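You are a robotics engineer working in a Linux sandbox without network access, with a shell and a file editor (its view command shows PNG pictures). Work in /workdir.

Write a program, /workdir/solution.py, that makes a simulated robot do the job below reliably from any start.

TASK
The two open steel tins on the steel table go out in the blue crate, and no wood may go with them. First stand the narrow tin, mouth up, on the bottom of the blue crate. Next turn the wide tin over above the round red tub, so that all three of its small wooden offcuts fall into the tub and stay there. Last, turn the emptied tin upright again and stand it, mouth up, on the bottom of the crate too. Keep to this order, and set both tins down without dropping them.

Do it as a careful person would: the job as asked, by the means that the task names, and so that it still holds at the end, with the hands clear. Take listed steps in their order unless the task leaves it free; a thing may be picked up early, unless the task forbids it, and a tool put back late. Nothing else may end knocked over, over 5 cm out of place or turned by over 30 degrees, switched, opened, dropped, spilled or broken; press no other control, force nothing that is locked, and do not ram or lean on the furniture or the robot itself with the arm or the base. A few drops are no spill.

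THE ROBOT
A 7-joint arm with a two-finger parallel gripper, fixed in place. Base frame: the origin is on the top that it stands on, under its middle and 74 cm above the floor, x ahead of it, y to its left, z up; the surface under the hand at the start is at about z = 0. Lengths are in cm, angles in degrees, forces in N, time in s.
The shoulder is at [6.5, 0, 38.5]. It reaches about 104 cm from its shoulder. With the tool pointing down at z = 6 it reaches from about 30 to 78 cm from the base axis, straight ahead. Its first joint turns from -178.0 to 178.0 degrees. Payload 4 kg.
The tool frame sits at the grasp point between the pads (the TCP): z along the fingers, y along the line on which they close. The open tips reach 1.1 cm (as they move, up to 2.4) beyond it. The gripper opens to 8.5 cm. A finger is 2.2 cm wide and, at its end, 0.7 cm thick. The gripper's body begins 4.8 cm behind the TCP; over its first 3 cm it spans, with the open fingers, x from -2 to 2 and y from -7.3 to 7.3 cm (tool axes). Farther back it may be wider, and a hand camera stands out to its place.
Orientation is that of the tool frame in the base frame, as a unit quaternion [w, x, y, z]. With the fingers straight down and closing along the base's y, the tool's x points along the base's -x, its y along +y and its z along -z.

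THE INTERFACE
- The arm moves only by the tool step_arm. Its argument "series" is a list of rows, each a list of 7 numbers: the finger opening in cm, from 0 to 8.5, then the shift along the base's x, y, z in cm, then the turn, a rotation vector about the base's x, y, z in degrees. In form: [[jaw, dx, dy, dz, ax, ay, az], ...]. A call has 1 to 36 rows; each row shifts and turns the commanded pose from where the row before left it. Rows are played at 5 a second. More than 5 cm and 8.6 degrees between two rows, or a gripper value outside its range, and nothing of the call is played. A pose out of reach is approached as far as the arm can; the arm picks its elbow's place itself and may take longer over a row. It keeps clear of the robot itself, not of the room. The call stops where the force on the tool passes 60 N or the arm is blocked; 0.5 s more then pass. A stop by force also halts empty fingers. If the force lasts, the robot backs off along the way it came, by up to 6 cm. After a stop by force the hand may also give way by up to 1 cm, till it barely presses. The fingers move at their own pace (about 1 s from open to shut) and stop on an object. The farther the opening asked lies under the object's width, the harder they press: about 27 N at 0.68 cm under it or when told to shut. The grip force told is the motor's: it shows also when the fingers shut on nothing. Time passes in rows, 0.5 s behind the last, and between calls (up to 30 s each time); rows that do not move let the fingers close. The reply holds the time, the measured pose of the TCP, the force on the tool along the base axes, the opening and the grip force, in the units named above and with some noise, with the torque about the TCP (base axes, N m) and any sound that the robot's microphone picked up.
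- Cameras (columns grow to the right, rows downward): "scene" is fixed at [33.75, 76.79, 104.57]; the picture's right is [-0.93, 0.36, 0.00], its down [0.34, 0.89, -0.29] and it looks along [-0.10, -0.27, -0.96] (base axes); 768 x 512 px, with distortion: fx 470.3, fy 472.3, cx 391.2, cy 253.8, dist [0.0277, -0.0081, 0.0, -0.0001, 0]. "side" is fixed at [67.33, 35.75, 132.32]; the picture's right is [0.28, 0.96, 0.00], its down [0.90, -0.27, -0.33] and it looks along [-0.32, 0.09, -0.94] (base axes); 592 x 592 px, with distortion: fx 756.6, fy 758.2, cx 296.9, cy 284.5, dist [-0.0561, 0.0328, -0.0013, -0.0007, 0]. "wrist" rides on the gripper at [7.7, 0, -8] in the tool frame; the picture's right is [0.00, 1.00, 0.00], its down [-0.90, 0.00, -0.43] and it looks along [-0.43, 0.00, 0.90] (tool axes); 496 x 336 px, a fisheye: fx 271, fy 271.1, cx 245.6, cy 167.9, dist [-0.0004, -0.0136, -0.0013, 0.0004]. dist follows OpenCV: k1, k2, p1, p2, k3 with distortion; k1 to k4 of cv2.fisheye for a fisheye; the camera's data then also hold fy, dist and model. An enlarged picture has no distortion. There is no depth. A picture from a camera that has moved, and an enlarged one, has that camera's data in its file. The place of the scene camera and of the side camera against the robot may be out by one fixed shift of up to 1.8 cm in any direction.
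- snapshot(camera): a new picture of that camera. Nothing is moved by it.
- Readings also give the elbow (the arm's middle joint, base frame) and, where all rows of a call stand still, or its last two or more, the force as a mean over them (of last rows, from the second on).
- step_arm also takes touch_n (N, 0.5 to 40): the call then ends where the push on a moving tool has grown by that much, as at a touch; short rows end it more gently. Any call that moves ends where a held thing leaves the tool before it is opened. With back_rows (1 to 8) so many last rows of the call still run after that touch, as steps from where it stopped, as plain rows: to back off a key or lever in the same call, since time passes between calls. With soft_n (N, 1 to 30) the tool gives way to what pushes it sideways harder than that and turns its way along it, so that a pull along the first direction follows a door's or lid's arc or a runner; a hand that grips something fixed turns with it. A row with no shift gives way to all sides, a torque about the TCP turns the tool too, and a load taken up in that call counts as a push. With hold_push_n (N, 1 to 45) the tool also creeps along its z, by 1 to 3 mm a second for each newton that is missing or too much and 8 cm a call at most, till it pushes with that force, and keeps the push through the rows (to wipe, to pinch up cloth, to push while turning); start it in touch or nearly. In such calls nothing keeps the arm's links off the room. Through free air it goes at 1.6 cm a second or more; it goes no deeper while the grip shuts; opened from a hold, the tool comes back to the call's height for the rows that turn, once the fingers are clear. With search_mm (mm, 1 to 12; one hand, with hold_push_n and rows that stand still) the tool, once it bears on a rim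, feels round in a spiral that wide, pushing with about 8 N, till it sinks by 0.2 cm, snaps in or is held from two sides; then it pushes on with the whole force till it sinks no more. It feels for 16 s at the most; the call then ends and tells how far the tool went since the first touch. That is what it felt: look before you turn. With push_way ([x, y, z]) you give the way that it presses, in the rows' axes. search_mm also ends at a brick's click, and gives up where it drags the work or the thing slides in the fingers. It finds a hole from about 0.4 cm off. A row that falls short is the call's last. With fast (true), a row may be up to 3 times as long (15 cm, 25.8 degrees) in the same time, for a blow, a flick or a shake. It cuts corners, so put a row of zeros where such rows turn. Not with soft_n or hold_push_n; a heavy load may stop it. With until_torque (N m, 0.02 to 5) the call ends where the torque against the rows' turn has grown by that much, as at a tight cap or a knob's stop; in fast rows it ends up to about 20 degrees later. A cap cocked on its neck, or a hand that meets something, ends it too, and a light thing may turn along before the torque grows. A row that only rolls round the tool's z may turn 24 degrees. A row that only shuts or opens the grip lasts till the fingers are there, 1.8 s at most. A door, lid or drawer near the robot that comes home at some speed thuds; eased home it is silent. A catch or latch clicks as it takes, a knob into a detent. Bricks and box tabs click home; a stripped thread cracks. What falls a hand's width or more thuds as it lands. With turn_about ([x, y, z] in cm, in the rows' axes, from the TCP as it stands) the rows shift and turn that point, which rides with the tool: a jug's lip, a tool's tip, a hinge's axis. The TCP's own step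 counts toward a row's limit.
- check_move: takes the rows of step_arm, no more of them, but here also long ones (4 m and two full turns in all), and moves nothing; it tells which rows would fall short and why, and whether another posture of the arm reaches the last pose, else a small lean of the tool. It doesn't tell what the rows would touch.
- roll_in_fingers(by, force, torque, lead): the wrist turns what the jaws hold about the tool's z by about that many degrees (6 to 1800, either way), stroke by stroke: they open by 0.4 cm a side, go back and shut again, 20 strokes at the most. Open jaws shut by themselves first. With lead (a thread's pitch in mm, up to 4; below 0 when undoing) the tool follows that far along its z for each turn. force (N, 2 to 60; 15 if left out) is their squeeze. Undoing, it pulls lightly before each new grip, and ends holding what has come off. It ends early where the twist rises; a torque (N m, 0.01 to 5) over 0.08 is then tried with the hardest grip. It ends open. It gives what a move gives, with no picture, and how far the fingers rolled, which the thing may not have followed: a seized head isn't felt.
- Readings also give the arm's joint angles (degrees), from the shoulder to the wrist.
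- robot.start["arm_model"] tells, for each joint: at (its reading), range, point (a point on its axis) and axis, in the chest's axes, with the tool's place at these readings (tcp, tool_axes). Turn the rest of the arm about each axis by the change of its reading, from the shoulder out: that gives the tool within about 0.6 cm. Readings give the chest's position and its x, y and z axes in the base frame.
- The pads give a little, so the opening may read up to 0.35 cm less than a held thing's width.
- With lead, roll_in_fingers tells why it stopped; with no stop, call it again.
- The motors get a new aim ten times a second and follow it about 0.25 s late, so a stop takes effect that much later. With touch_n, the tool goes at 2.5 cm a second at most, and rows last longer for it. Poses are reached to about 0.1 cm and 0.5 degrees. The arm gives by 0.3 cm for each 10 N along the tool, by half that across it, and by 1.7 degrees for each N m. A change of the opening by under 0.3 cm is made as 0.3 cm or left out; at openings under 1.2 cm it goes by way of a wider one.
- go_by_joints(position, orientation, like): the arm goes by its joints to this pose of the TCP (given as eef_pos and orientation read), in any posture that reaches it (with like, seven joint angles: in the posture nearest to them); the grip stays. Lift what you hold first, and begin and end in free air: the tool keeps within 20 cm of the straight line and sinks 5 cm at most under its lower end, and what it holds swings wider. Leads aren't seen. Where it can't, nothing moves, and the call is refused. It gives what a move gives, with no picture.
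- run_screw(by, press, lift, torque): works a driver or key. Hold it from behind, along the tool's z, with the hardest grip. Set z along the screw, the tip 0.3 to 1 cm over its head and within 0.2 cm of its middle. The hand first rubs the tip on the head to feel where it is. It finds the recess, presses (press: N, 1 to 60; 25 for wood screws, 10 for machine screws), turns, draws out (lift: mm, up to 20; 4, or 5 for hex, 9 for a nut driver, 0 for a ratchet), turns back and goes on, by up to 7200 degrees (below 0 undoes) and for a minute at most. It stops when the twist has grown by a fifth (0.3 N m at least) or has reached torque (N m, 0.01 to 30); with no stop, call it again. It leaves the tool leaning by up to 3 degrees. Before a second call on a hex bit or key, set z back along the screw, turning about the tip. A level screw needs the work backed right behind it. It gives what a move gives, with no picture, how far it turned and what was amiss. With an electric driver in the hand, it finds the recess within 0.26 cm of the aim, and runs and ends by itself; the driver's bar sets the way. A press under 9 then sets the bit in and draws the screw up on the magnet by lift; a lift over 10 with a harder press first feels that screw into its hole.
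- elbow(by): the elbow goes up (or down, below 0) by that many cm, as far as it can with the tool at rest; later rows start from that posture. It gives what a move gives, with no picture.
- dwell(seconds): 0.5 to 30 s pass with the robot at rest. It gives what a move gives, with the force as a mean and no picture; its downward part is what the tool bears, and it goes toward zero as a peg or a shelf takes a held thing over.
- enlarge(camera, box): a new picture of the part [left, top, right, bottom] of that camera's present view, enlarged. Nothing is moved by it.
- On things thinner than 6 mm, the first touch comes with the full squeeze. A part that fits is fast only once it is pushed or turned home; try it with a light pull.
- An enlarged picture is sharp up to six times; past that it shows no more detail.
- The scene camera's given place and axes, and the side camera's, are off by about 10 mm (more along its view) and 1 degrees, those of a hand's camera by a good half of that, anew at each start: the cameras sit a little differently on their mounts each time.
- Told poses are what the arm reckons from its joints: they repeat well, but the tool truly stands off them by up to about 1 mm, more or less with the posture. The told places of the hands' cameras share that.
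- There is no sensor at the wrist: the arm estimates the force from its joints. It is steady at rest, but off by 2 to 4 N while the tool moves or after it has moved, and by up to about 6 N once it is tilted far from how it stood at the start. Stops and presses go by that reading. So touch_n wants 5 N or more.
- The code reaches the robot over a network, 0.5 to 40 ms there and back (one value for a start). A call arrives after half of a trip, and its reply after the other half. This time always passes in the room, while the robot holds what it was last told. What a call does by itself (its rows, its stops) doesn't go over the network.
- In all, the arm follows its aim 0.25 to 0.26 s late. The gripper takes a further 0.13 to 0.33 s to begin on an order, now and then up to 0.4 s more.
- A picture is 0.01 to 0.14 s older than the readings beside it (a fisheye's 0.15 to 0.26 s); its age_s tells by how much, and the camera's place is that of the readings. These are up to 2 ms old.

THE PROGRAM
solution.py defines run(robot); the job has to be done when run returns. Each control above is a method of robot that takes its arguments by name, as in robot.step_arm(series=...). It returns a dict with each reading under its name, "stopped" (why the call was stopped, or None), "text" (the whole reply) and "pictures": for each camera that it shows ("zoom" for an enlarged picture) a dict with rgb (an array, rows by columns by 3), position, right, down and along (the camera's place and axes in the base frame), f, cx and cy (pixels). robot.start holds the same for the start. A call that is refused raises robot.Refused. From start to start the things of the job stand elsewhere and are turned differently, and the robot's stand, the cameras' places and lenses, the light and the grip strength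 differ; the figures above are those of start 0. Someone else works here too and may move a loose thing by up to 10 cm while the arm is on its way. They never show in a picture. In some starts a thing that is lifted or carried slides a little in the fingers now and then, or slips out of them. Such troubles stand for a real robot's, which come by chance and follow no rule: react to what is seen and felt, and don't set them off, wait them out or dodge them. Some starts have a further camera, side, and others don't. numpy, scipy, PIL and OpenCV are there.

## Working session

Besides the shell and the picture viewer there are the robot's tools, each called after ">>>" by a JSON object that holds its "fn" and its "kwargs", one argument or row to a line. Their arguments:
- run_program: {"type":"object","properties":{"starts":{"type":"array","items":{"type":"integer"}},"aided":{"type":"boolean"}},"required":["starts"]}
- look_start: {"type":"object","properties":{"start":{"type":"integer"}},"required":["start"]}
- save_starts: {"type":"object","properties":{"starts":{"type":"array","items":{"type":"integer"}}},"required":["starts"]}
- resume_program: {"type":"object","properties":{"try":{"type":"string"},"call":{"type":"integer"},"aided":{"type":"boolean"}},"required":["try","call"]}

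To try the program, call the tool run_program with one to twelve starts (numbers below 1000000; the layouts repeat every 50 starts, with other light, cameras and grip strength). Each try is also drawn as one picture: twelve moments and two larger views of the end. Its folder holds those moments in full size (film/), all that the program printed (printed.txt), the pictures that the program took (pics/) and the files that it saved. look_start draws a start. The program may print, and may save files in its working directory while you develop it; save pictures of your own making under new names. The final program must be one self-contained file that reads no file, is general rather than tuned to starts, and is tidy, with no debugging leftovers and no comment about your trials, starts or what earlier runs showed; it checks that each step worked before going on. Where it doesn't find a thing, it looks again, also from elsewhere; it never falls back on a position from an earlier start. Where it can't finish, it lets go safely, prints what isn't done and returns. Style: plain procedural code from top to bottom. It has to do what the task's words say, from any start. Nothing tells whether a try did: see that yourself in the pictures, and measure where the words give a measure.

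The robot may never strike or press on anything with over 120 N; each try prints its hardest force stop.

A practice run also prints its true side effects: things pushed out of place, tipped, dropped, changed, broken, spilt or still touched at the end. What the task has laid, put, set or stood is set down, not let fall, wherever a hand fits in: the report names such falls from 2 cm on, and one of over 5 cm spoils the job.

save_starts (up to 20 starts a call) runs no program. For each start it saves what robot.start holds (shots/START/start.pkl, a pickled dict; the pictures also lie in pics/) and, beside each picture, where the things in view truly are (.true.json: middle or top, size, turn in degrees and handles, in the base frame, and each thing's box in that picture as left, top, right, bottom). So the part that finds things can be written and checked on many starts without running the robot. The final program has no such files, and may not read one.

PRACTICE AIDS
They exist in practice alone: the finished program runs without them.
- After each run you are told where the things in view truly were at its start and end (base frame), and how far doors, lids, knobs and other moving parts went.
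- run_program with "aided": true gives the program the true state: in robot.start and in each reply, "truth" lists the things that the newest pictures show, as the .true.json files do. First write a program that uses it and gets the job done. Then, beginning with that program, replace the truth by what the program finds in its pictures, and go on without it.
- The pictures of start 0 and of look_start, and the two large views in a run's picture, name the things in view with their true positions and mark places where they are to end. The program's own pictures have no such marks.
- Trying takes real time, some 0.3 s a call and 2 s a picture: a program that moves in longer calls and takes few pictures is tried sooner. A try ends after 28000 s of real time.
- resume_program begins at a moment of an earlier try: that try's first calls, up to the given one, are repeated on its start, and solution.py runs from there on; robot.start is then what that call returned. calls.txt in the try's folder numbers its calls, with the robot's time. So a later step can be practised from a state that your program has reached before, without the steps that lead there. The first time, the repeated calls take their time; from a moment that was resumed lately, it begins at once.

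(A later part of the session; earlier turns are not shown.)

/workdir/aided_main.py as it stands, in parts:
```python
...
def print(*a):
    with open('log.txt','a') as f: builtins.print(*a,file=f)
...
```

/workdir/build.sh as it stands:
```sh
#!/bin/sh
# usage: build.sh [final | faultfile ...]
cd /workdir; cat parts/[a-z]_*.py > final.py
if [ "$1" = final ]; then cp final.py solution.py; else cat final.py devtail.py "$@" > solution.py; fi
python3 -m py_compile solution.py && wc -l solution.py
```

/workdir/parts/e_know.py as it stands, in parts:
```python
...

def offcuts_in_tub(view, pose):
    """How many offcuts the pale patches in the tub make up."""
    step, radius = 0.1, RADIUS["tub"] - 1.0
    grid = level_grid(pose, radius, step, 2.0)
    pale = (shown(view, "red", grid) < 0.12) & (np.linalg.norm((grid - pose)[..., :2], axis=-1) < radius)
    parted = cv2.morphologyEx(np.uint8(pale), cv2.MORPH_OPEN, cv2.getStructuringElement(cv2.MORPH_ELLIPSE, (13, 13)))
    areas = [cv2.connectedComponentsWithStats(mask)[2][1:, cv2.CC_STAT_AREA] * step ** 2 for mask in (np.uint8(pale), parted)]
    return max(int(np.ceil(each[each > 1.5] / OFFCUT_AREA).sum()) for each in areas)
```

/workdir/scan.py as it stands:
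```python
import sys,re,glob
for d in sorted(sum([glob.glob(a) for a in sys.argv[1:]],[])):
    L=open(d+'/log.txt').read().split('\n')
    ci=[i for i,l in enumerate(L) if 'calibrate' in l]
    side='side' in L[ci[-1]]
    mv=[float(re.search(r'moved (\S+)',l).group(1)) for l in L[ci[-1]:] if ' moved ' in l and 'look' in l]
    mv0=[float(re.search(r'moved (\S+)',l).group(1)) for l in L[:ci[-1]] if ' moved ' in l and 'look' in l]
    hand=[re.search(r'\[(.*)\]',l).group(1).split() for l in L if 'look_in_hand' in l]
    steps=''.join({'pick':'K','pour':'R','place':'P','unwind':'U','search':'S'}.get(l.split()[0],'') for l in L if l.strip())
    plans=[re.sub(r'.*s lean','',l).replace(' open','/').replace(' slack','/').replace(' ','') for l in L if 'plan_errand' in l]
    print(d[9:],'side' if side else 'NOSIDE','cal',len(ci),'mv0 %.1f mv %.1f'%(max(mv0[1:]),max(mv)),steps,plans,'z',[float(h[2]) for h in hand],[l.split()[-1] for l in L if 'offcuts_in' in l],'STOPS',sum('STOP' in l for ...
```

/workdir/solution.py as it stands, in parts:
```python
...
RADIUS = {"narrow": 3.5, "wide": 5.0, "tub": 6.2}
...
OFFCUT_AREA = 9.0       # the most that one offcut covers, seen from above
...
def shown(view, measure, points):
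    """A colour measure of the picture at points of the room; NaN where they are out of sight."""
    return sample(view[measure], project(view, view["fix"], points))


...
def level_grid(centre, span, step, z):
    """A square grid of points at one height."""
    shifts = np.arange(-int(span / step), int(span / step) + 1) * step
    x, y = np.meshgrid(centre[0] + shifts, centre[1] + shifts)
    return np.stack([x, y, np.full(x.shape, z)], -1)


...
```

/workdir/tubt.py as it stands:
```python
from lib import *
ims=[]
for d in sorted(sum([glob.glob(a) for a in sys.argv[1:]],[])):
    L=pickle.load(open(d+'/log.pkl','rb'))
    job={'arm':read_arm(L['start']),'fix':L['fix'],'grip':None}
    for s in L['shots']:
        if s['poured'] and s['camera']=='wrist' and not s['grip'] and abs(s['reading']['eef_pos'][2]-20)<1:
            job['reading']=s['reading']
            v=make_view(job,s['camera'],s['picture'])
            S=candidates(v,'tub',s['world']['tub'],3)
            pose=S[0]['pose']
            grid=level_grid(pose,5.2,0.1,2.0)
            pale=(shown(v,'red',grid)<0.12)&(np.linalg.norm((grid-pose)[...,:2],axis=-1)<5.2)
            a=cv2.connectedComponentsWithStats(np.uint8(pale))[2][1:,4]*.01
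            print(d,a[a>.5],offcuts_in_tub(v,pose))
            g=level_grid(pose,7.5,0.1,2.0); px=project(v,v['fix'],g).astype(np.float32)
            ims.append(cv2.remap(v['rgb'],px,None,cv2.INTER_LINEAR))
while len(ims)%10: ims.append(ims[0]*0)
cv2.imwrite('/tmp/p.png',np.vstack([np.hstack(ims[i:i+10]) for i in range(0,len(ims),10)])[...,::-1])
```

>>> {"fn": "run_program", "kwargs": {
  "starts": [163,90017,90018,90020,90021,90023,90027,90029,90032,90033,90034,90036]
}}

```text
start 163: the program ran to its end; ended at 206 s after 165 calls; force stops 0; side effects: none; picture: runs/021_start163/film.png
truly, at the start (base frame, cm): screw tin middle [84.9, 23.3, 4.5], turned 124.0 degrees; good crate top [44.0, 42.0, 1.2], turned 0.0 degrees; offcut tin middle [55.5, 19.3, 3.8], turned 8.0 degrees; red kit tub middle [70.5, -2.3, 2.5], turned -98.0 degrees; beech offcut middle [55.3, 17.2, 1.1], turned 8.0 degrees; beech offcut middle [55.5, 19.3, 1.1], turned 8.0 degrees; beech offcut middle [55.7, 21.4, 1.1], turned 8.0 degrees
truly, at the end (base frame, cm): screw tin middle [54.1, 46.8, 5.7], turned 160.0 degrees; good crate top [44.0, 42.0, 1.2], turned 0.0 degrees; offcut tin middle [41.3, 47.3, 5.0], turned 6.0 degrees; red kit tub middle [70.5, -2.5, 2.5], turned -98.0 degrees; beech offcut middle [71.6, -4.5, 1.1], turned -149.0 degrees; beech offcut middle [71.1, -0.3, 1.1], turned 131.0 degrees; beech offcut middle [68.0, -2.8, 1.3], turned 166.0 degrees; blue crate middle [44.0, 42.0, 8.5], turned 0.0 degrees; short beech rail middle [16.1, 31.8, 0.9], turned 88.0 degrees
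truly, parts that move: lane A step key slides from 0 (shut) to 5 (open) mm: -0 at the start, -0 to -0 on the way, -0 at the end; main switch turns from 0 (shut) to 90 (open) degrees: 90 at the start, 90 to 90 on the way, 90 at the end; lane B step key slides from 0 (shut) to 5 (open) mm: -0 at the start, -0 to -0 on the way, -0 at the end; lane C step key slides from 0 (shut) to 5 (open) mm: -0 at the start, -0 to -0 on the way, -0 at the end; mode switch turns from 0 (shut) to 60 (open) degrees: 0 at the start, 0 to 0 on the way, 0 at the end; lane D step key slides from 0 (shut) to 5 (open) mm: -0 at the start, -0 to -0 on the way, -0 at the end; reset key slides from 0 (shut) to 5 (open) mm: -0 at the start, -0 to -0 on the way, -0 at the end; side conveyor step key slides from 0 (shut) to 5 (open) mm: -0 at the start, -0 to -0 on the way, -0 at the end
Done.

start 90017: the program ran to its end; ended at 196 s after 131 calls; force stops 0; side effects: none; picture: runs/021_start90017/film.png
truly, at the start (base frame, cm): screw tin middle [64.5, -9.9, 4.5], turned -114.0 degrees; good crate top [83.4, 24.1, 1.2], turned -135.0 degrees; offcut tin middle [45.0, 15.1, 3.8], turned -162.0 degrees; red kit tub middle [41.6, 38.7, 2.5], turned 133.0 degrees; beech offcut middle [44.9, 17.2, 1.1], turned -162.0 degrees; beech offcut middle [45.0, 15.1, 1.1], turned -162.0 degrees; beech offcut middle [45.2, 12.9, 1.1], turned -162.0 degrees; lane A step key middle [37.8, -10.2, 9.5], slid to -0.0 (shut 0.0, open 0.5)
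truly, at the end (base frame, cm): screw tin middle [80.9, 17.3, 5.7], turned -102.0 degrees; good crate top [83.4, 24.1, 1.2], turned -135.0 degrees; offcut tin middle [91.5, 30.5, 5.0], turned -77.0 degrees; red kit tub middle [41.6, 38.8, 2.5], turned 134.0 degrees; beech offcut middle [38.5, 37.8, 1.3], turned 99.0 degrees; beech offcut middle [40.2, 37.3, 1.3], turned 86.0 degrees; beech offcut middle [42.5, 40.0, 1.3], turned 118.0 degrees; blue crate middle [83.4, 24.1, 8.5], turned -135.0 degrees
truly, parts that move: lane A step key slides from 0 (shut) to 5 (open) mm: -0 at the start, -0 to -0 on the way, -0 at the end; lane B step key slides from 0 (shut) to 5 (open) mm: -0 at the start, -0 to -0 on the way, -0 at the end; main switch turns from 0 (shut) to 90 (open) degrees: 90 at the start, 90 to 90 on the way, 90 at the end; lane C step key slides from 0 (shut) to 5 (open) mm: -0 at the start, -0 to -0 on the way, -0 at the end; mode switch turns from 0 (shut) to 60 (open) degrees: 0 at the start, 0 to 0 on the way, 0 at the end; lane D step key slides from 0 (shut) to 5 (open) mm: -0 at the start, -0 to -0 on the way, -0 at the end; beam lift slides from 0 (shut) to 61 (open) mm: -0 at the start, -0 to -0 on the way, -0 at the end; walking beam slides from 0 (shut) to 67 (open) mm: 0 at the start, 0 to 0 on the way, 0 at the end
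Done.

start 90018: the program ran to its end; ended at 188 s after 150 calls; force stops 0; side effects: none; picture: runs/021_start90018/film.png
truly, at the start (base frame, cm): screw tin middle [78.9, 37.8, 4.5], turned -6.0 degrees; good crate top [46.5, 31.8, 1.2], turned 56.0 degrees; offcut tin middle [78.4, 20.5, 3.8], turned 127.0 degrees; red kit tub middle [69.0, -4.3, 2.5], turned 54.0 degrees; beech offcut middle [80.4, 21.4, 1.1], turned 127.0 degrees; beech offcut middle [78.4, 20.5, 1.1], turned 127.0 degrees; beech offcut middle [76.4, 19.6, 1.1], turned 127.0 degrees; short beech rail middle [16.1, 31.8, 0.9], turned 88.0 degrees; short beech rail middle [7.9, 30.9, 0.9], turned 90.0 degrees; blue crate middle [46.5, 31.8, 8.5], turned 56.0 degrees
truly, at the end (base frame, cm): screw tin middle [34.4, 25.2, 5.7], turned 131.0 degrees; good crate top [46.5, 31.8, 1.2], turned 56.0 degrees; offcut tin middle [49.9, 39.3, 5.0], turned 174.0 degrees; red kit tub middle [68.8, -4.4, 2.5], turned 53.0 degrees; beech offcut middle [65.6, -6.1, 1.3], turned -62.0 degrees; beech offcut middle [69.7, -4.4, 1.1], turned -18.0 degrees; beech offcut middle [68.3, -7.9, 2.4], turned -132.0 degrees; blue crate middle [46.5, 31.8, 8.5], turned 56.0 degrees
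truly, parts that move: lane A step key slides from 0 (shut) to 5 (open) mm: -0 at the start, -0 to -0 on the way, -0 at the end; lane B step key slides from 0 (shut) to 5 (open) mm: -0 at the start, -0 to -0 on the way, -0 at the end; main switch turns from 0 (shut) to 90 (open) degrees: 90 at the start, 90 to 90 on the way, 90 at the end; lane C step key slides from 0 (shut) to 5 (open) mm: -0 at the start, -0 to -0 on the way, -0 at the end; mode switch turns from 0 (shut) to 60 (open) degrees: 0 at the start, 0 to 0 on the way, 0 at the end; lane D step key slides from 0 (shut) to 5 (open) mm: -0 at the start, -0 to -0 on the way, -0 at the end
Done.

start 90020: the program ran to its end; ended at 192 s after 136 calls; force stops 0; side effects: none; picture: runs/021_start90020/film.png
truly, at the start (base frame, cm): screw tin middle [72.0, 44.0, 4.5], turned -176.0 degrees; good crate top [44.2, 32.8, 1.2], turned 65.0 degrees; offcut tin middle [83.4, 26.6, 3.8], turned -102.0 degrees; red kit tub middle [61.8, -2.0, 2.5], turned -125.0 degrees; beech offcut middle [81.4, 27.5, 1.1], turned -102.0 degrees; beech offcut middle [83.4, 26.6, 1.1], turned -102.0 degrees; beech offcut middle [85.4, 25.7, 1.1], turned -102.0 degrees; blue crate middle [44.2, 32.8, 8.5], turned 65.0 degrees
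truly, at the end (base frame, cm): screw tin middle [42.7, 45.6, 5.7], turned -148.0 degrees; good crate top [44.2, 32.8, 1.2], turned 65.0 degrees; offcut tin middle [45.8, 33.2, 5.0], turned -44.0 degrees; red kit tub middle [61.6, -2.3, 2.5], turned -125.0 degrees; beech offcut middle [61.3, -5.2, 1.1], turned 154.0 degrees; beech offcut middle [64.0, -4.7, 2.4], turned 76.0 degrees; beech offcut middle [58.8, -1.7, 1.1], turned 71.0 degrees; blue crate middle [44.2, 32.8, 8.5], turned 65.0 degrees; short beech rail middle [16.1, 31.8, 0.9], turned 88.0 degrees
truly, parts that move: lane A step key slides from 0 (shut) to 5 (open) mm: -0 at the start, -0 to -0 on the way, -0 at the end; main switch turns from 0 (shut) to 90 (open) degrees: 90 at the start, 90 to 90 on the way, 90 at the end; lane B step key slides from 0 (shut) to 5 (open) mm: -0 at the start, -0 to -0 on the way, -0 at the end; lane C step key slides from 0 (shut) to 5 (open) mm: -0 at the start, -0 to -0 on the way, -0 at the end; mode switch turns from 0 (shut) to 60 (open) degrees: 0 at the start, 0 to 0 on the way, 0 at the end; beam lift slides from 0 (shut) to 61 (open) mm: -0 at the start, -0 to -0 on the way, -0 at the end; walking beam slides from 0 (shut) to 67 (open) mm: 0 at the start, 0 to 0 on the way, 0 at the end; lane D step key slides from 0 (shut) to 5 (open) mm: -0 at the start, -0 to -0 on the way, -0 at the end
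Done.

start 90021: the program ran to its end; ended at 203 s after 152 calls; force stops 0; side effects: none; picture: runs/021_start90021/film.png
truly, at the start (base frame, cm): screw tin middle [69.9, 54.6, 4.5], turned -86.0 degrees; good crate top [32.5, 26.1, 1.2], turned -97.0 degrees; offcut tin middle [76.1, 38.3, 3.8], turned -157.0 degrees; red kit tub middle [66.2, -0.4, 2.5], turned 10.0 degrees; beech offcut middle [75.7, 40.4, 1.1], turned -157.0 degrees; beech offcut middle [76.1, 38.3, 1.1], turned -157.0 degrees; beech offcut middle [76.5, 36.2, 1.1], turned -157.0 degrees; blue crate middle [32.5, 26.1, 8.5], turned -97.0 degrees; short beech rail middle [11.1, 31.8, 0.9], turned 88.0 degrees
truly, at the end (base frame, cm): screw tin middle [30.4, 37.1, 5.7], turned -40.0 degrees; good crate top [32.5, 26.1, 1.2], turned -97.0 degrees; offcut tin middle [36.3, 26.2, 5.0], turned -109.0 degrees; red kit tub middle [66.4, -1.0, 2.5], turned 10.0 degrees; beech offcut middle [65.7, -2.4, 1.5], turned 59.0 degrees; beech offcut middle [63.9, -1.0, 1.1], turned 66.0 degrees; beech offcut middle [69.1, -1.6, 1.1], turned -133.0 degrees; blue crate middle [32.5, 26.1, 8.5], turned -97.0 degrees; short beech rail middle [11.1, 31.8, 0.9], turned 88.0 degrees
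truly, parts that move: lane A step key slides from 0 (shut) to 5 (open) mm: -0 at the start, -0 to -0 on the way, -0 at the end; main switch turns from 0 (shut) to 90 (open) degrees: 90 at the start, 90 to 90 on the way, 90 at the end; lane B step key slides from 0 (shut) to 5 (open) mm: -0 at the start, -0 to -0 on the way, -0 at the end; mode switch turns from 0 (shut) to 60 (open) degrees: 0 at the start, 0 to 0 on the way, 0 at the end; lane C step key slides from 0 (shut) to 5 (open) mm: -0 at the start, -0 to -0 on the way, -0 at the end
Done.

start 90023: the program ran to its end; ended at 190 s after 127 calls; force stops 0; side effects: none; picture: runs/021_start90023/film.png
truly, at the start (base frame, cm): screw tin middle [83.5, 40.0, 4.5], turned -154.0 degrees; good crate top [44.0, 42.0, 1.2], turned 0.0 degrees; offcut tin middle [85.3, 19.5, 3.8], turned -80.0 degrees; red kit tub middle [63.2, 12.9, 2.5], turned -64.0 degrees; beech offcut middle [83.1, 19.6, 1.1], turned -80.0 degrees; beech offcut middle [85.3, 19.5, 1.1], turned -80.0 degrees; beech offcut middle [87.5, 19.4, 1.1], turned -80.0 degrees
truly, at the end (base frame, cm): screw tin middle [32.7, 45.4, 5.7], turned -21.0 degrees; good crate top [44.0, 42.0, 1.2], turned 0.0 degrees; offcut tin middle [47.2, 47.4, 5.0], turned -35.0 degrees; red kit tub middle [63.1, 12.5, 2.5], turned -64.0 degrees; beech offcut middle [62.0, 14.6, 1.1], turned -88.0 degrees; beech offcut middle [65.5, 12.6, 1.3], turned -97.0 degrees; beech offcut middle [62.2, 9.3, 1.3], turned 165.0 degrees; blue crate middle [44.0, 42.0, 8.5], turned 0.0 degrees; short beech rail middle [16.1, 31.8, 0.9], turned 88.0 degrees
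truly, parts that move: lane A step key slides from 0 (shut) to 5 (open) mm: -0 at the start, -0 to -0 on the way, -0 at the end; lane B step key slides from 0 (shut) to 5 (open) mm: -0 at the start, -0 to -0 on the way, -0 at the end; main switch turns from 0 (shut) to 90 (open) degrees: 90 at the start, 90 to 90 on the way, 90 at the end; lane C step key slides from 0 (shut) to 5 (open) mm: -0 at the start, -0 to -0 on the way, -0 at the end; mode switch turns from 0 (shut) to 60 (open) degrees: 0 at the start, 0 to 0 on the way, 0 at the end; lane D step key slides from 0 (shut) to 5 (open) mm: -0 at the start, -0 to -0 on the way, -0 at the end; reset key slides from 0 (shut) to 5 (open) mm: -0 at the start, -0 to -0 on the way, -0 at the end; walking beam slides from 0 (shut) to 67 (open) mm: 0 at the start, 0 to 0 on the way, 0 at the end
Done.

start 90027: the program ran to its end; ended at 203 s after 132 calls; force stops 0; side effects: none; picture: runs/021_start90027/film.png
truly, at the start (base frame, cm): screw tin middle [73.8, 49.8, 4.5], turned -69.0 degrees; good crate top [40.9, 34.2, 1.2], turned 47.0 degrees; offcut tin middle [81.0, 23.7, 3.8], turned 147.0 degrees; red kit tub middle [34.9, 0.4, 2.5], turned 82.0 degrees; beech offcut middle [82.6, 25.2, 1.1], turned 147.0 degrees; beech offcut middle [81.0, 23.7, 1.1], turned 147.0 degrees; beech offcut middle [79.4, 22.2, 1.1], turned 147.0 degrees; blue crate middle [40.9, 34.2, 8.5], turned 47.0 degrees
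truly, at the end (base frame, cm): screw tin middle [35.3, 23.6, 5.7], turned 158.0 degrees; good crate top [40.9, 34.2, 1.2], turned 47.0 degrees; offcut tin middle [39.8, 41.0, 5.0], turned -105.0 degrees; red kit tub middle [35.0, 0.1, 2.5], turned 82.0 degrees; beech offcut middle [33.6, 0.6, 1.9], turned 153.0 degrees; beech offcut middle [35.5, -2.3, 1.1], turned 137.0 degrees; beech offcut middle [37.0, 0.6, 1.3], turned -27.0 degrees; blue crate middle [40.9, 34.2, 8.5], turned 47.0 degrees; short beech rail middle [11.1, 31.8, 0.9], turned 88.0 degrees
truly, parts that move: lane A step key slides from 0 (shut) to 5 (open) mm: -0 at the start, -0 to -0 on the way, -0 at the end; lane B step key slides from 0 (shut) to 5 (open) mm: -0 at the start, -0 to -0 on the way, -0 at the end; main switch turns from 0 (shut) to 90 (open) degrees: 90 at the start, 90 to 90 on the way, 90 at the end; lane C step key slides from 0 (shut) to 5 (open) mm: -0 at the start, -0 to -0 on the way, -0 at the end; mode switch turns from 0 (shut) to 60 (open) degrees: 0 at the start, 0 to 0 on the way, 0 at the end; lane D step key slides from 0 (shut) to 5 (open) mm: -0 at the start, -0 to -0 on the way, -0 at the end; reset key slides from 0 (shut) to 5 (open) mm: -0 at the start, -0 to -0 on the way, -0 at the end
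Done.

start 90029: the program ran to its end; ended at 192 s after 156 calls; force stops 0; side effects: none; picture: runs/021_start90029/film.png
truly, at the start (base frame, cm): screw tin middle [52.1, -5.9, 4.5], turned -81.0 degrees; good crate top [80.0, 22.5, 1.2], turned -143.0 degrees; offcut tin middle [47.7, 13.2, 3.8], turned -63.0 degrees; red kit tub middle [52.8, 43.3, 2.5], turned -36.0 degrees; beech offcut middle [45.6, 12.7, 1.1], turned -63.0 degrees; beech offcut middle [47.7, 13.2, 1.1], turned -63.0 degrees; beech offcut middle [49.8, 13.6, 1.1], turned -63.0 degrees; lane A step key middle [37.8, -10.3, 9.5], slid to -0.0 (shut 0.0, open 0.5); main switch middle [42.8, -18.7, 10.0], turned to 90.0 degrees (shut 0.0, open 90.0); lane B step key middle [32.9, -15.2, 9.5], slid to -0.0 (shut 0.0, open 0.5); lane C step key middle [27.9, -20.2, 9.5], slid to -0.0 (shut 0.0, open 0.5)
truly, at the end (base frame, cm): screw tin middle [76.9, 16.1, 5.7], turned -9.0 degrees; good crate top [80.0, 22.5, 1.2], turned -143.0 degrees; offcut tin middle [84.9, 32.9, 5.0], turned 61.0 degrees; red kit tub middle [52.6, 43.4, 2.5], turned -36.0 degrees; beech offcut middle [54.4, 44.3, 2.4], turned 99.0 degrees; beech offcut middle [52.3, 43.8, 2.4], turned 99.0 degrees; beech offcut middle [50.8, 44.9, 2.4], turned -42.0 degrees; blue crate middle [80.0, 22.5, 8.5], turned -143.0 degrees
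truly, parts that move: lane A step key slides from 0 (shut) to 5 (open) mm: -0 at the start, -0 to -0 on the way, -0 at the end; main switch turns from 0 (shut) to 90 (open) degrees: 90 at the start, 90 to 90 on the way, 90 at the end; lane B step key slides from 0 (shut) to 5 (open) mm: -0 at the start, -0 to -0 on the way, -0 at the end; lane C step key slides from 0 (shut) to 5 (open) mm: -0 at the start, -0 to -0 on the way, -0 at the end; mode switch turns from 0 (shut) to 60 (open) degrees: 0 at the start, 0 to 0 on the way, 0 at the end; lane D step key slides from 0 (shut) to 5 (open) mm: -0 at the start, -0 to -0 on the way, -0 at the end; reset key slides from 0 (shut) to 5 (open) mm: -0 at the start, -0 to -0 on the way, -0 at the end; side conveyor step key slides from 0 (shut) to 5 (open) mm: -0 at the start, -0 to -0 on the way, -0 at the end
Not done: only 2 of the 3 offcuts were seen in the tub.

start 90032: the program ran to its end; ended at 206 s after 152 calls; force stops 0; side effects: none; picture: runs/021_start90032/film.png
truly, at the start (base frame, cm): screw tin middle [84.0, 39.6, 4.5], turned -11.0 degrees; good crate top [44.0, 42.0, 1.2], turned 0.0 degrees; offcut tin middle [80.7, 25.6, 3.8], turned -7.0 degrees; red kit tub middle [39.9, 3.1, 2.5], turned -87.0 degrees; beech offcut middle [79.9, 23.6, 1.1], turned -7.0 degrees; beech offcut middle [80.7, 25.6, 1.1], turned -7.0 degrees; beech offcut middle [81.5, 27.6, 1.1], turned -7.0 degrees; blue crate middle [44.0, 42.0, 8.5], turned 0.0 degrees
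truly, at the end (base frame, cm): screw tin middle [32.3, 44.9, 5.7], turned 121.0 degrees; good crate top [44.0, 42.0, 1.2], turned 0.0 degrees; offcut tin middle [46.8, 47.2, 5.0], turned 85.0 degrees; red kit tub middle [39.9, 2.6, 2.5], turned -88.0 degrees; beech offcut middle [36.6, 2.9, 1.3], turned 82.0 degrees; beech offcut middle [41.9, 4.3, 1.1], turned -69.0 degrees; beech offcut middle [40.0, -0.3, 2.4], turned -138.0 degrees; blue crate middle [44.0, 42.0, 8.5], turned 0.0 degrees
truly, parts that move: lane A step key slides from 0 (shut) to 5 (open) mm: -0 at the start, -0 to -0 on the way, -0 at the end; main switch turns from 0 (shut) to 90 (open) degrees: 90 at the start, 90 to 90 on the way, 90 at the end; lane B step key slides from 0 (shut) to 5 (open) mm: -0 at the start, -0 to -0 on the way, -0 at the end; lane C step key slides from 0 (shut) to 5 (open) mm: -0 at the start, -0 to -0 on the way, -0 at the end; mode switch turns from 0 (shut) to 60 (open) degrees: 0 at the start, 0 to 0 on the way, 0 at the end; lane D step key slides from 0 (shut) to 5 (open) mm: -0 at the start, -0 to -0 on the way, -0 at the end; reset key slides from 0 (shut) to 5 (open) mm: -0 at the start, -0 to -0 on the way, -0 at the end; walking beam slides from 0 (shut) to 67 (open) mm: 0 at the start, 0 to 0 on the way, 0 at the end
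Done.

start 90033: the program ran to its end; ended at 183 s after 144 calls; force stops 0; side effects: none; picture: runs/021_start90033/film.png
truly, at the start (base frame, cm): screw tin middle [83.1, 43.2, 4.5], turned -135.0 degrees; good crate top [35.6, 39.2, 1.2], turned 179.0 degrees; offcut tin middle [83.4, 17.0, 3.8], turned 73.0 degrees; red kit tub middle [70.7, 2.3, 2.5], turned -170.0 degrees; beech offcut middle [85.3, 15.9, 1.1], turned 73.0 degrees; beech offcut middle [83.4, 17.0, 1.1], turned 73.0 degrees; beech offcut middle [81.5, 18.1, 1.1], turned 73.0 degrees; blue crate middle [35.6, 39.2, 8.5], turned 179.0 degrees
truly, at the end (base frame, cm): screw tin middle [24.2, 42.6, 5.7], turned -27.0 degrees; good crate top [35.6, 39.2, 1.2], turned 179.0 degrees; offcut tin middle [38.7, 44.3, 5.0], turned 120.0 degrees; red kit tub middle [70.6, 2.1, 2.5], turned -171.0 degrees; beech offcut middle [72.6, 1.5, 1.3], turned -151.0 degrees; beech offcut middle [70.0, -1.2, 3.1], turned -35.0 degrees; beech offcut middle [71.1, -1.1, 1.3], turned -2.0 degrees; blue crate middle [35.6, 39.2, 8.5], turned 179.0 degrees; short beech rail middle [11.1, 31.8, 0.9], turned 88.0 degrees
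truly, parts that move: lane A step key slides from 0 (shut) to 5 (open) mm: -0 at the start, -0 to -0 on the way, -0 at the end; lane B step key slides from 0 (shut) to 5 (open) mm: -0 at the start, -0 to -0 on the way, -0 at the end; main switch turns from 0 (shut) to 90 (open) degrees: 90 at the start, 90 to 90 on the way, 90 at the end; lane C step key slides from 0 (shut) to 5 (open) mm: -0 at the start, -0 to -0 on the way, -0 at the end; mode switch turns from 0 (shut) to 60 (open) degrees: 0 at the start, 0 to 0 on the way, 0 at the end; lane D step key slides from 0 (shut) to 5 (open) mm: -0 at the start, -0 to -0 on the way, -0 at the end; reset key slides from 0 (shut) to 5 (open) mm: -0 at the start, -0 to -0 on the way, -0 at the end; side conveyor step key slides from 0 (shut) to 5 (open) mm: -0 at the start, -0 to -0 on the way, -0 at the end
Done.

start 90034: the program ran to its end; ended at 190 s after 145 calls; force stops 0; side effects: none; picture: runs/021_start90034/film.png
truly, at the start (base frame, cm): screw tin middle [72.2, 45.3, 4.5], turned 99.0 degrees; good crate top [36.7, 33.9, 1.2], turned -104.0 degrees; offcut tin middle [66.8, 19.5, 3.8], turned 155.0 degrees; red kit tub middle [35.0, -6.5, 2.5], turned -77.0 degrees; beech offcut middle [68.1, 21.2, 1.1], turned 155.0 degrees; beech offcut middle [66.8, 19.5, 1.1], turned 155.0 degrees; beech offcut middle [65.5, 17.8, 1.1], turned 155.0 degrees
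truly, at the end (base frame, cm): screw tin middle [34.2, 44.2, 5.7], turned 159.0 degrees; good crate top [36.7, 33.9, 1.2], turned -104.0 degrees; offcut tin middle [40.8, 33.8, 5.0], turned -96.0 degrees; red kit tub middle [34.9, -6.8, 2.5], turned -76.0 degrees; beech offcut middle [36.9, -9.6, 1.5], turned -144.0 degrees; beech offcut middle [37.1, -7.3, 2.1], turned 111.0 degrees; beech offcut middle [34.7, -4.9, 1.1], turned 89.0 degrees; blue crate middle [36.7, 33.9, 8.5], turned -104.0 degrees; short beech rail middle [11.1, 31.8, 0.9], turned 88.0 degrees
truly, parts that move: lane A step key slides from 0 (shut) to 5 (open) mm: -0 at the start, -0 to -0 on the way, -0 at the end; main switch turns from 0 (shut) to 90 (open) degrees: 90 at the start, 90 to 90 on the way, 90 at the end; lane B step key slides from 0 (shut) to 5 (open) mm: -0 at the start, -0 to -0 on the way, -0 at the end; lane C step key slides from 0 (shut) to 5 (open) mm: -0 at the start, -0 to -0 on the way, -0 at the end; mode switch turns from 0 (shut) to 60 (open) degrees: 0 at the start, 0 to 0 on the way, 0 at the end; walking beam slides from 0 (shut) to 67 (open) mm: 0 at the start, 0 to 0 on the way, 0 at the end; beam lift slides from 0 (shut) to 61 (open) mm: -0 at the start, -0 to -0 on the way, -0 at the end
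Done.

start 90036: the program ran to its end; ended at 205 s after 152 calls; force stops 0; side effects: none; picture: runs/021_start90036/film.png
truly, at the start (base frame, cm): screw tin middle [80.8, 50.0, 4.5], turned -156.0 degrees; good crate top [39.1, 31.0, 1.2], turned 86.0 degrees; offcut tin middle [63.3, 16.9, 3.8], turned -118.0 degrees; red kit tub middle [82.0, 3.2, 2.5], turned 132.0 degrees; beech offcut middle [61.7, 18.3, 1.1], turned -118.0 degrees; beech offcut middle [63.3, 16.9, 1.1], turned -118.0 degrees; beech offcut middle [64.9, 15.5, 1.1], turned -118.0 degrees; blue crate middle [39.1, 31.0, 8.5], turned 86.0 degrees; short beech rail middle [16.1, 31.8, 0.9], turned 88.0 degrees
truly, at the end (base frame, cm): screw tin middle [36.5, 43.1, 5.7], turned -97.0 degrees; good crate top [39.1, 31.0, 1.2], turned 86.0 degrees; offcut tin middle [41.9, 32.7, 5.0], turned -119.0 degrees; red kit tub middle [82.1, 2.7, 2.5], turned 133.0 degrees; beech offcut middle [83.4, 1.3, 1.3], turned 147.0 degrees; beech offcut middle [82.0, 5.7, 1.1], turned -10.0 degrees; beech offcut middle [80.2, -0.3, 1.3], turned -35.0 degrees; blue crate middle [39.1, 31.0, 8.5], turned 86.0 degrees; short beech rail middle [16.1, 31.8, 0.9], turned 88.0 degrees
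truly, parts that move: lane A step key slides from 0 (shut) to 5 (open) mm: -0 at the start, -0 to -0 on the way, -0 at the end; lane B step key slides from 0 (shut) to 5 (open) mm: -0 at the start, -0 to -0 on the way, -0 at the end; main switch turns from 0 (shut) to 90 (open) degrees: 90 at the start, 90 to 90 on the way, 90 at the end; lane C step key slides from 0 (shut) to 5 (open) mm: -0 at the start, -0 to -0 on the way, -0 at the end; mode switch turns from 0 (shut) to 60 (open) degrees: 0 at the start, 0 to 0 on the way, 0 at the end; lane D step key slides from 0 (shut) to 5 (open) mm: -0 at the start, -0 to -0 on the way, -0 at the end; walking beam slides from 0 (shut) to 67 (open) mm: 0 at the start, 0 to 0 on the way, 0 at the end
Done.
```

```bash
cd /workdir && python3 scan.py 'runs/021_*' | cut -c1-170; sed -i 's/level_grid(pose,7.5,0.1,2.0)/level_grid(pose,7.5,0.05,2.0)/; s/%10/%5/; s/i:i+10/i:i+5/; s/len(ims),10/len(ims),5/' tubt.py; python3 tubt.py 'runs/021_*' runs/020_start185
```

```text
start163 side cal 1 mv0 3.9 mv 9.1 SKPKKRP ['25/8.5/2.4', '40/3.3/2.1', '40/3.3/2.1'] z [2.47, 2.41, -0.32, -0.23, -0.24, -0.04] ['3'] STOPS 2
start90017 NOSIDE cal 1 mv0 1.4 mv 0.4 SKPKRP ['15/8.5/2.3', '40/3.3/2.1'] z [2.31, 2.44, 0.13, -0.27, -0.35, -0.08] ['3'] STOPS 2
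start90018 side cal 1 mv0 2.8 mv 0.3 SKPKRP ['25/2.4/2.7', '40/3.3/2.1'] z [0.92, 0.59, -0.14, -0.12, -0.09, 0.01] ['3'] STOPS 2
start90020 NOSIDE cal 1 mv0 1.8 mv 0.4 SKPKRP ['25/2.4/2.1', '40/3.3/2.1'] z [1.07, 0.55, -0.12, -0.08, -0.19, -0.19, -0.13] ['3'] STOPS 2
start90021 side cal 1 mv0 2.1 mv 0.9 SUKPKRP ['35/8.5/3.0', '40/3.3/2.1'] z [2.29, 2.31, -0.22, -0.31, -0.31, -0.38] ['3'] STOPS 2
start90023 NOSIDE cal 1 mv0 2.5 mv 0.4 SUKPKRP ['35/8.5/2.9', '40/3.3/2.1'] z [2.26, 2.25, -0.04, -0.06, -0.13, 0.15] ['3'] STOPS 2
start90027 NOSIDE cal 1 mv0 2.4 mv 0.4 SUKPKRP ['35/8.5/2.4', '40/3.3/2.0'] z [2.27, 2.35, -0.26, -0.13, -0.26, 0.2] ['3'] STOPS 2
start90029 side cal 1 mv0 1.3 mv 0.5 SKPKRPU ['15/8.5/3.0', '40/3.3/2.1'] z [2.25, 2.22, -0.34, -0.44, -0.47, -0.16] ['2', '2'] STOPS 2
start90032 side cal 1 mv0 2.6 mv 0.5 SKPKRP ['35/8.5/2.7', '40/3.3/2.1'] z [2.37, 2.39, -0.11, 0.05, 0.03, -0.06] ['3'] STOPS 2
start90033 side cal 1 mv0 1.7 mv 0.2 SKPKRP ['45/8.5/3.0', '40/3.3/2.1'] z [2.41, 2.42, -0.1, -0.1, -0.15, 0.03] ['3'] STOPS 2
start90034 side cal 1 mv0 3.9 mv 0.4 SKPKRP ['25/8.5/3.0', '40/3.3/2.1'] z [2.43, 2.46, -0.19, -0.3, -0.23, -0.35] ['3'] STOPS 2
start90036 side cal 1 mv0 2.3 mv 0.5 SUKPKRP ['45/8.5/3.0', '40/3.3/2.1'] z [2.36, 2.36, -0.22, -0.18, -0.16, -0.25] ['3'] STOPS 2
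runs/020_start185 [17.73] 3
runs/020_start185 [17.63] 2
runs/021_start163 [8.3  6.81 8.02] 3
runs/021_start90017 [14.39  6.55] 3
runs/021_start90018 [14.69  7.99] 3
runs/021_start90020 [12.99  8.18] 3
runs/021_start90021 [24.75] 3
runs/021_start90023 [7.45 6.62 7.8 ] 3
runs/021_start90027 [22.62] 3
runs/021_start90029 [7.17 3.6 ] 2
runs/021_start90029 [7.14 3.6 ] 2
runs/021_start90032 [3.91 6.64 7.66] 3
runs/021_start90033 [18.34] 3
runs/021_start90034 [23.74] 3
runs/021_start90036 [7.44 7.06 8.7 ] 3
```

View /tmp/p.png

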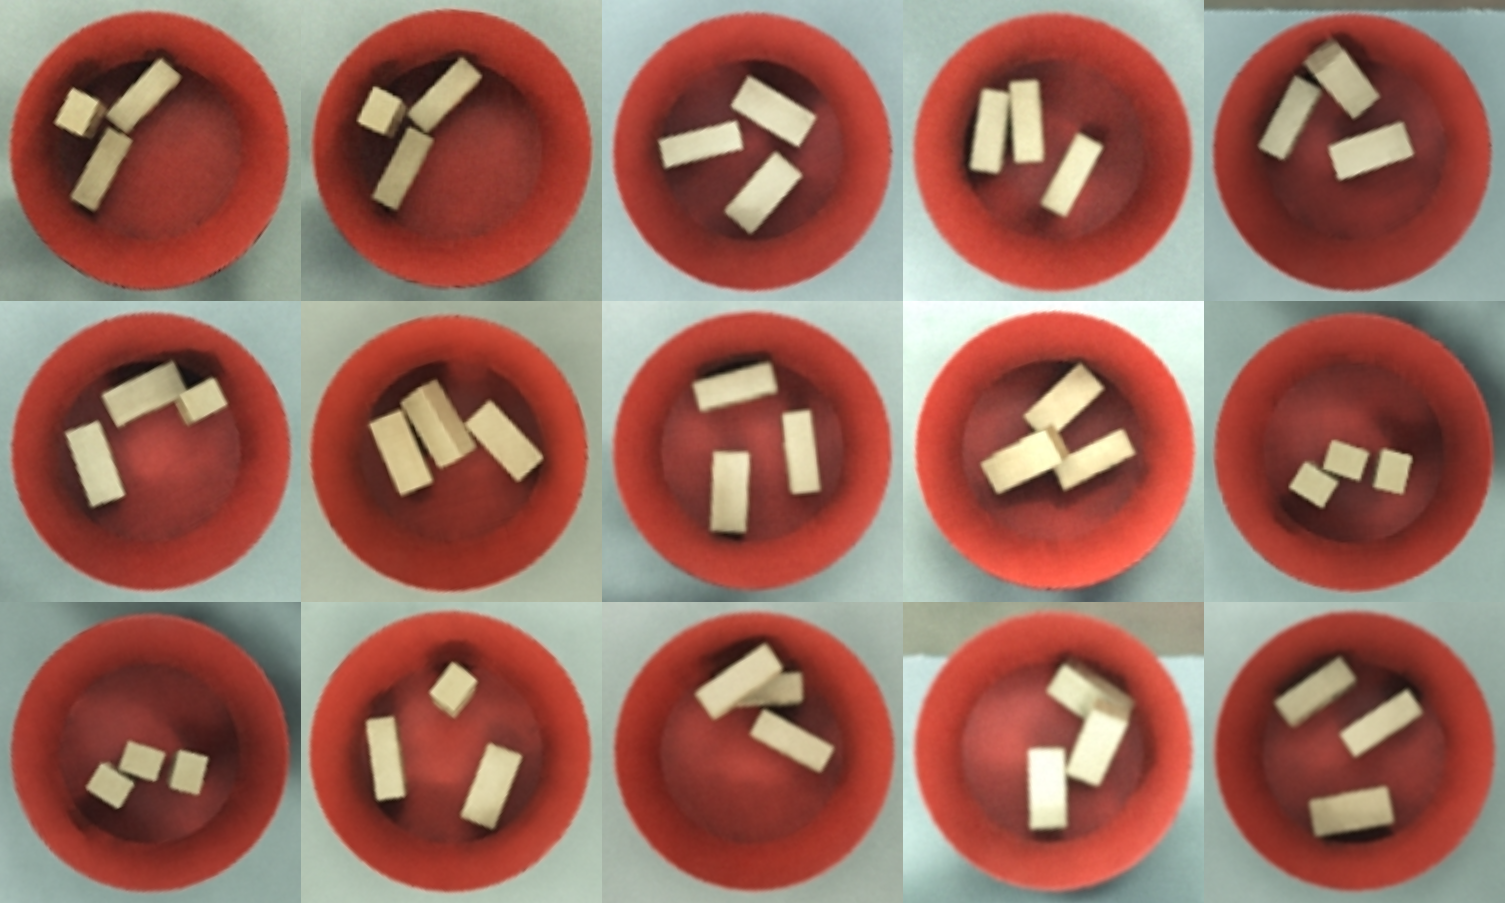

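```bash
cd /workdir && python3 - <<'EOF'
p='parts/e_know.py'; s=open(p).read()
old=s[s.index('def offcuts_in_tub'):]
new='''def offcuts_in_tub(view, pose):
    """How many offcuts the pale patches in the tub make up, by their areas or by their separate cores."""
    step, radius = 0.1, RADIUS["tub"] - 1.0
    grid = level_grid(pose, radius, step, 2.0)
    pale = np.uint8((shown(view, "red", grid) < 0.12) & (np.linalg.norm((grid - pose)[..., :2], axis=-1) < radius))
    areas = cv2.connectedComponentsWithStats(pale)[2][1:, cv2.CC_STAT_AREA] * step ** 2
    depth = cv2.distanceTransform(pale, cv2.DIST_L2, 5) * step
    cores = max(cv2.connectedComponents(np.uint8(depth > least))[0] - 1 for least in (0.45, 0.6))
    return max(int(np.ceil(areas[areas > 1.5] / OFFCUT_AREA).sum()), cores)
'''
open(p,'w').write(s.replace(old,new))
EOF
python3 tubt.py 'runs/01[5-9]_*' 'runs/02*' | awk '{printf "%s ", $NF}'; echo; ./build.sh final; awk 'length>120{print FILENAME": "FNR": "length}' parts/*.py | wc -l;  awk 'length>120{print FILENAME":"FNR": "$0}' parts/*.py; python3 -m pyflakes solution.py 2>&1 | head; python3 - <<'EOF'
import re
s=open('/workdir/solution.py').read()
for n in re.findall(r'^(?:def )?([A-Za-z_]+)(?: =|\()',s,re.M):
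    if len(re.findall(r'\b'+n+r'\b',s))<2: print('unused',n)
EOF
```

```text
4 3 3 3 3 4 3 3 3 3 3 3 3 3 3 3 3 3 3 3 3 3 3 3 3 3 3 3 3 3 4 3 3 3 3 3 3 3 3 3 3 3 3 3 3 3 3 3 3 3 3 3 3 3 3 3 3 3 3 3 3 3 3 3 2 3 3 3 3 
1170 solution.py
15
parts/b_plan.py:212:     t = shares(np.sqrt(arc ** 2 + (r1 - r0) ** 2 + (P1 - P0)[:, 2] ** 2), np.hypot(turn, np.degrees(np.linalg.norm(tip, axis=1))))
parts/b_plan.py:259:     return [{"q": np.array(job["reading"]["joint angles"], float), "P": P, "R": R, "slack": AMPLE, "merit": 0.0, "stages": []}]
parts/b_plan.py:303:     leans, line = ([grip["lean"]], [-0.12, 0.0, 0.99]) if grip["tin"] else ([15.0, 30.0, 45.0, 60.0], [-0.26, 0.0, 0.97])
parts/c_base.py:16:         pieces = np.ceil(np.maximum(np.linalg.norm(steps[:, :3], axis=1) / 4.5, np.linalg.norm(steps[:, 3:], axis=1) / 8) + 1e-6)
parts/d_see.py:119:     return {"name": name, "view": view, "points": points[good], "pixels": line[each, best][good], "across": across[good]}
parts/d_see.py:162:     round_ring = lambda field, kernel: cv2.filter2D(field.astype(np.float32), -1, kernel * ring / ring.sum(), borderType=0)
parts/d_see.py:163:     score = sum(round_ring(weight * wave(n * np.angle(slope)), wave(n * np.angle(offset))) for n in (1, 2, 3) for wave in (np.cos, np.sin)) / 3
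parts/e_know.py:39:         return [(np.append(world[name][:2], foot), 13.0, 0.0) for foot in (0.0, CRATE_FLOOR)[:1 if name == "tub" else 2]]
parts/e_know.py:43:         on_its_bottom = [(np.append(world["crate"][:2], CRATE_FLOOR), 22.0, 0.0)] if "crate" in world and name != "tub" else []
parts/e_know.py:53:     found = [s for start in starting_points(job, view, name) for s in candidates(view, name, *start) if believable(job, s)]
parts/e_know.py:93:     """Places of the control panel that fit two of the patches in some pictures, each with how well all marks bear it out."""
parts/e_know.py:103:                 yield np.array([origin.real, origin.imag, np.angle(turn, deg=True)]), (1 - np.square(gaps)) @ PANEL_WEIGHTS
parts/e_know.py:139:     unpack = lambda x: (dict(zip(cameras, x[12:].reshape(-1, 6))), dict(zip(THINGS, poses + free * x[:12].reshape(4, 3))))
parts/f_act.py:12:             job["reading"] = job["robot"].go_by_joints(position=position, orientation=[w, x, y, z], like=[heading, 15, 0, 100, 0, 50, 0])
parts/f_act.py:253:     undone = ["the %s does not stand in the crate" % NAMES[tin] for tin in ("narrow", "wide") if tin not in job["stood"]]
python3.13: No module named pyflakes
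```

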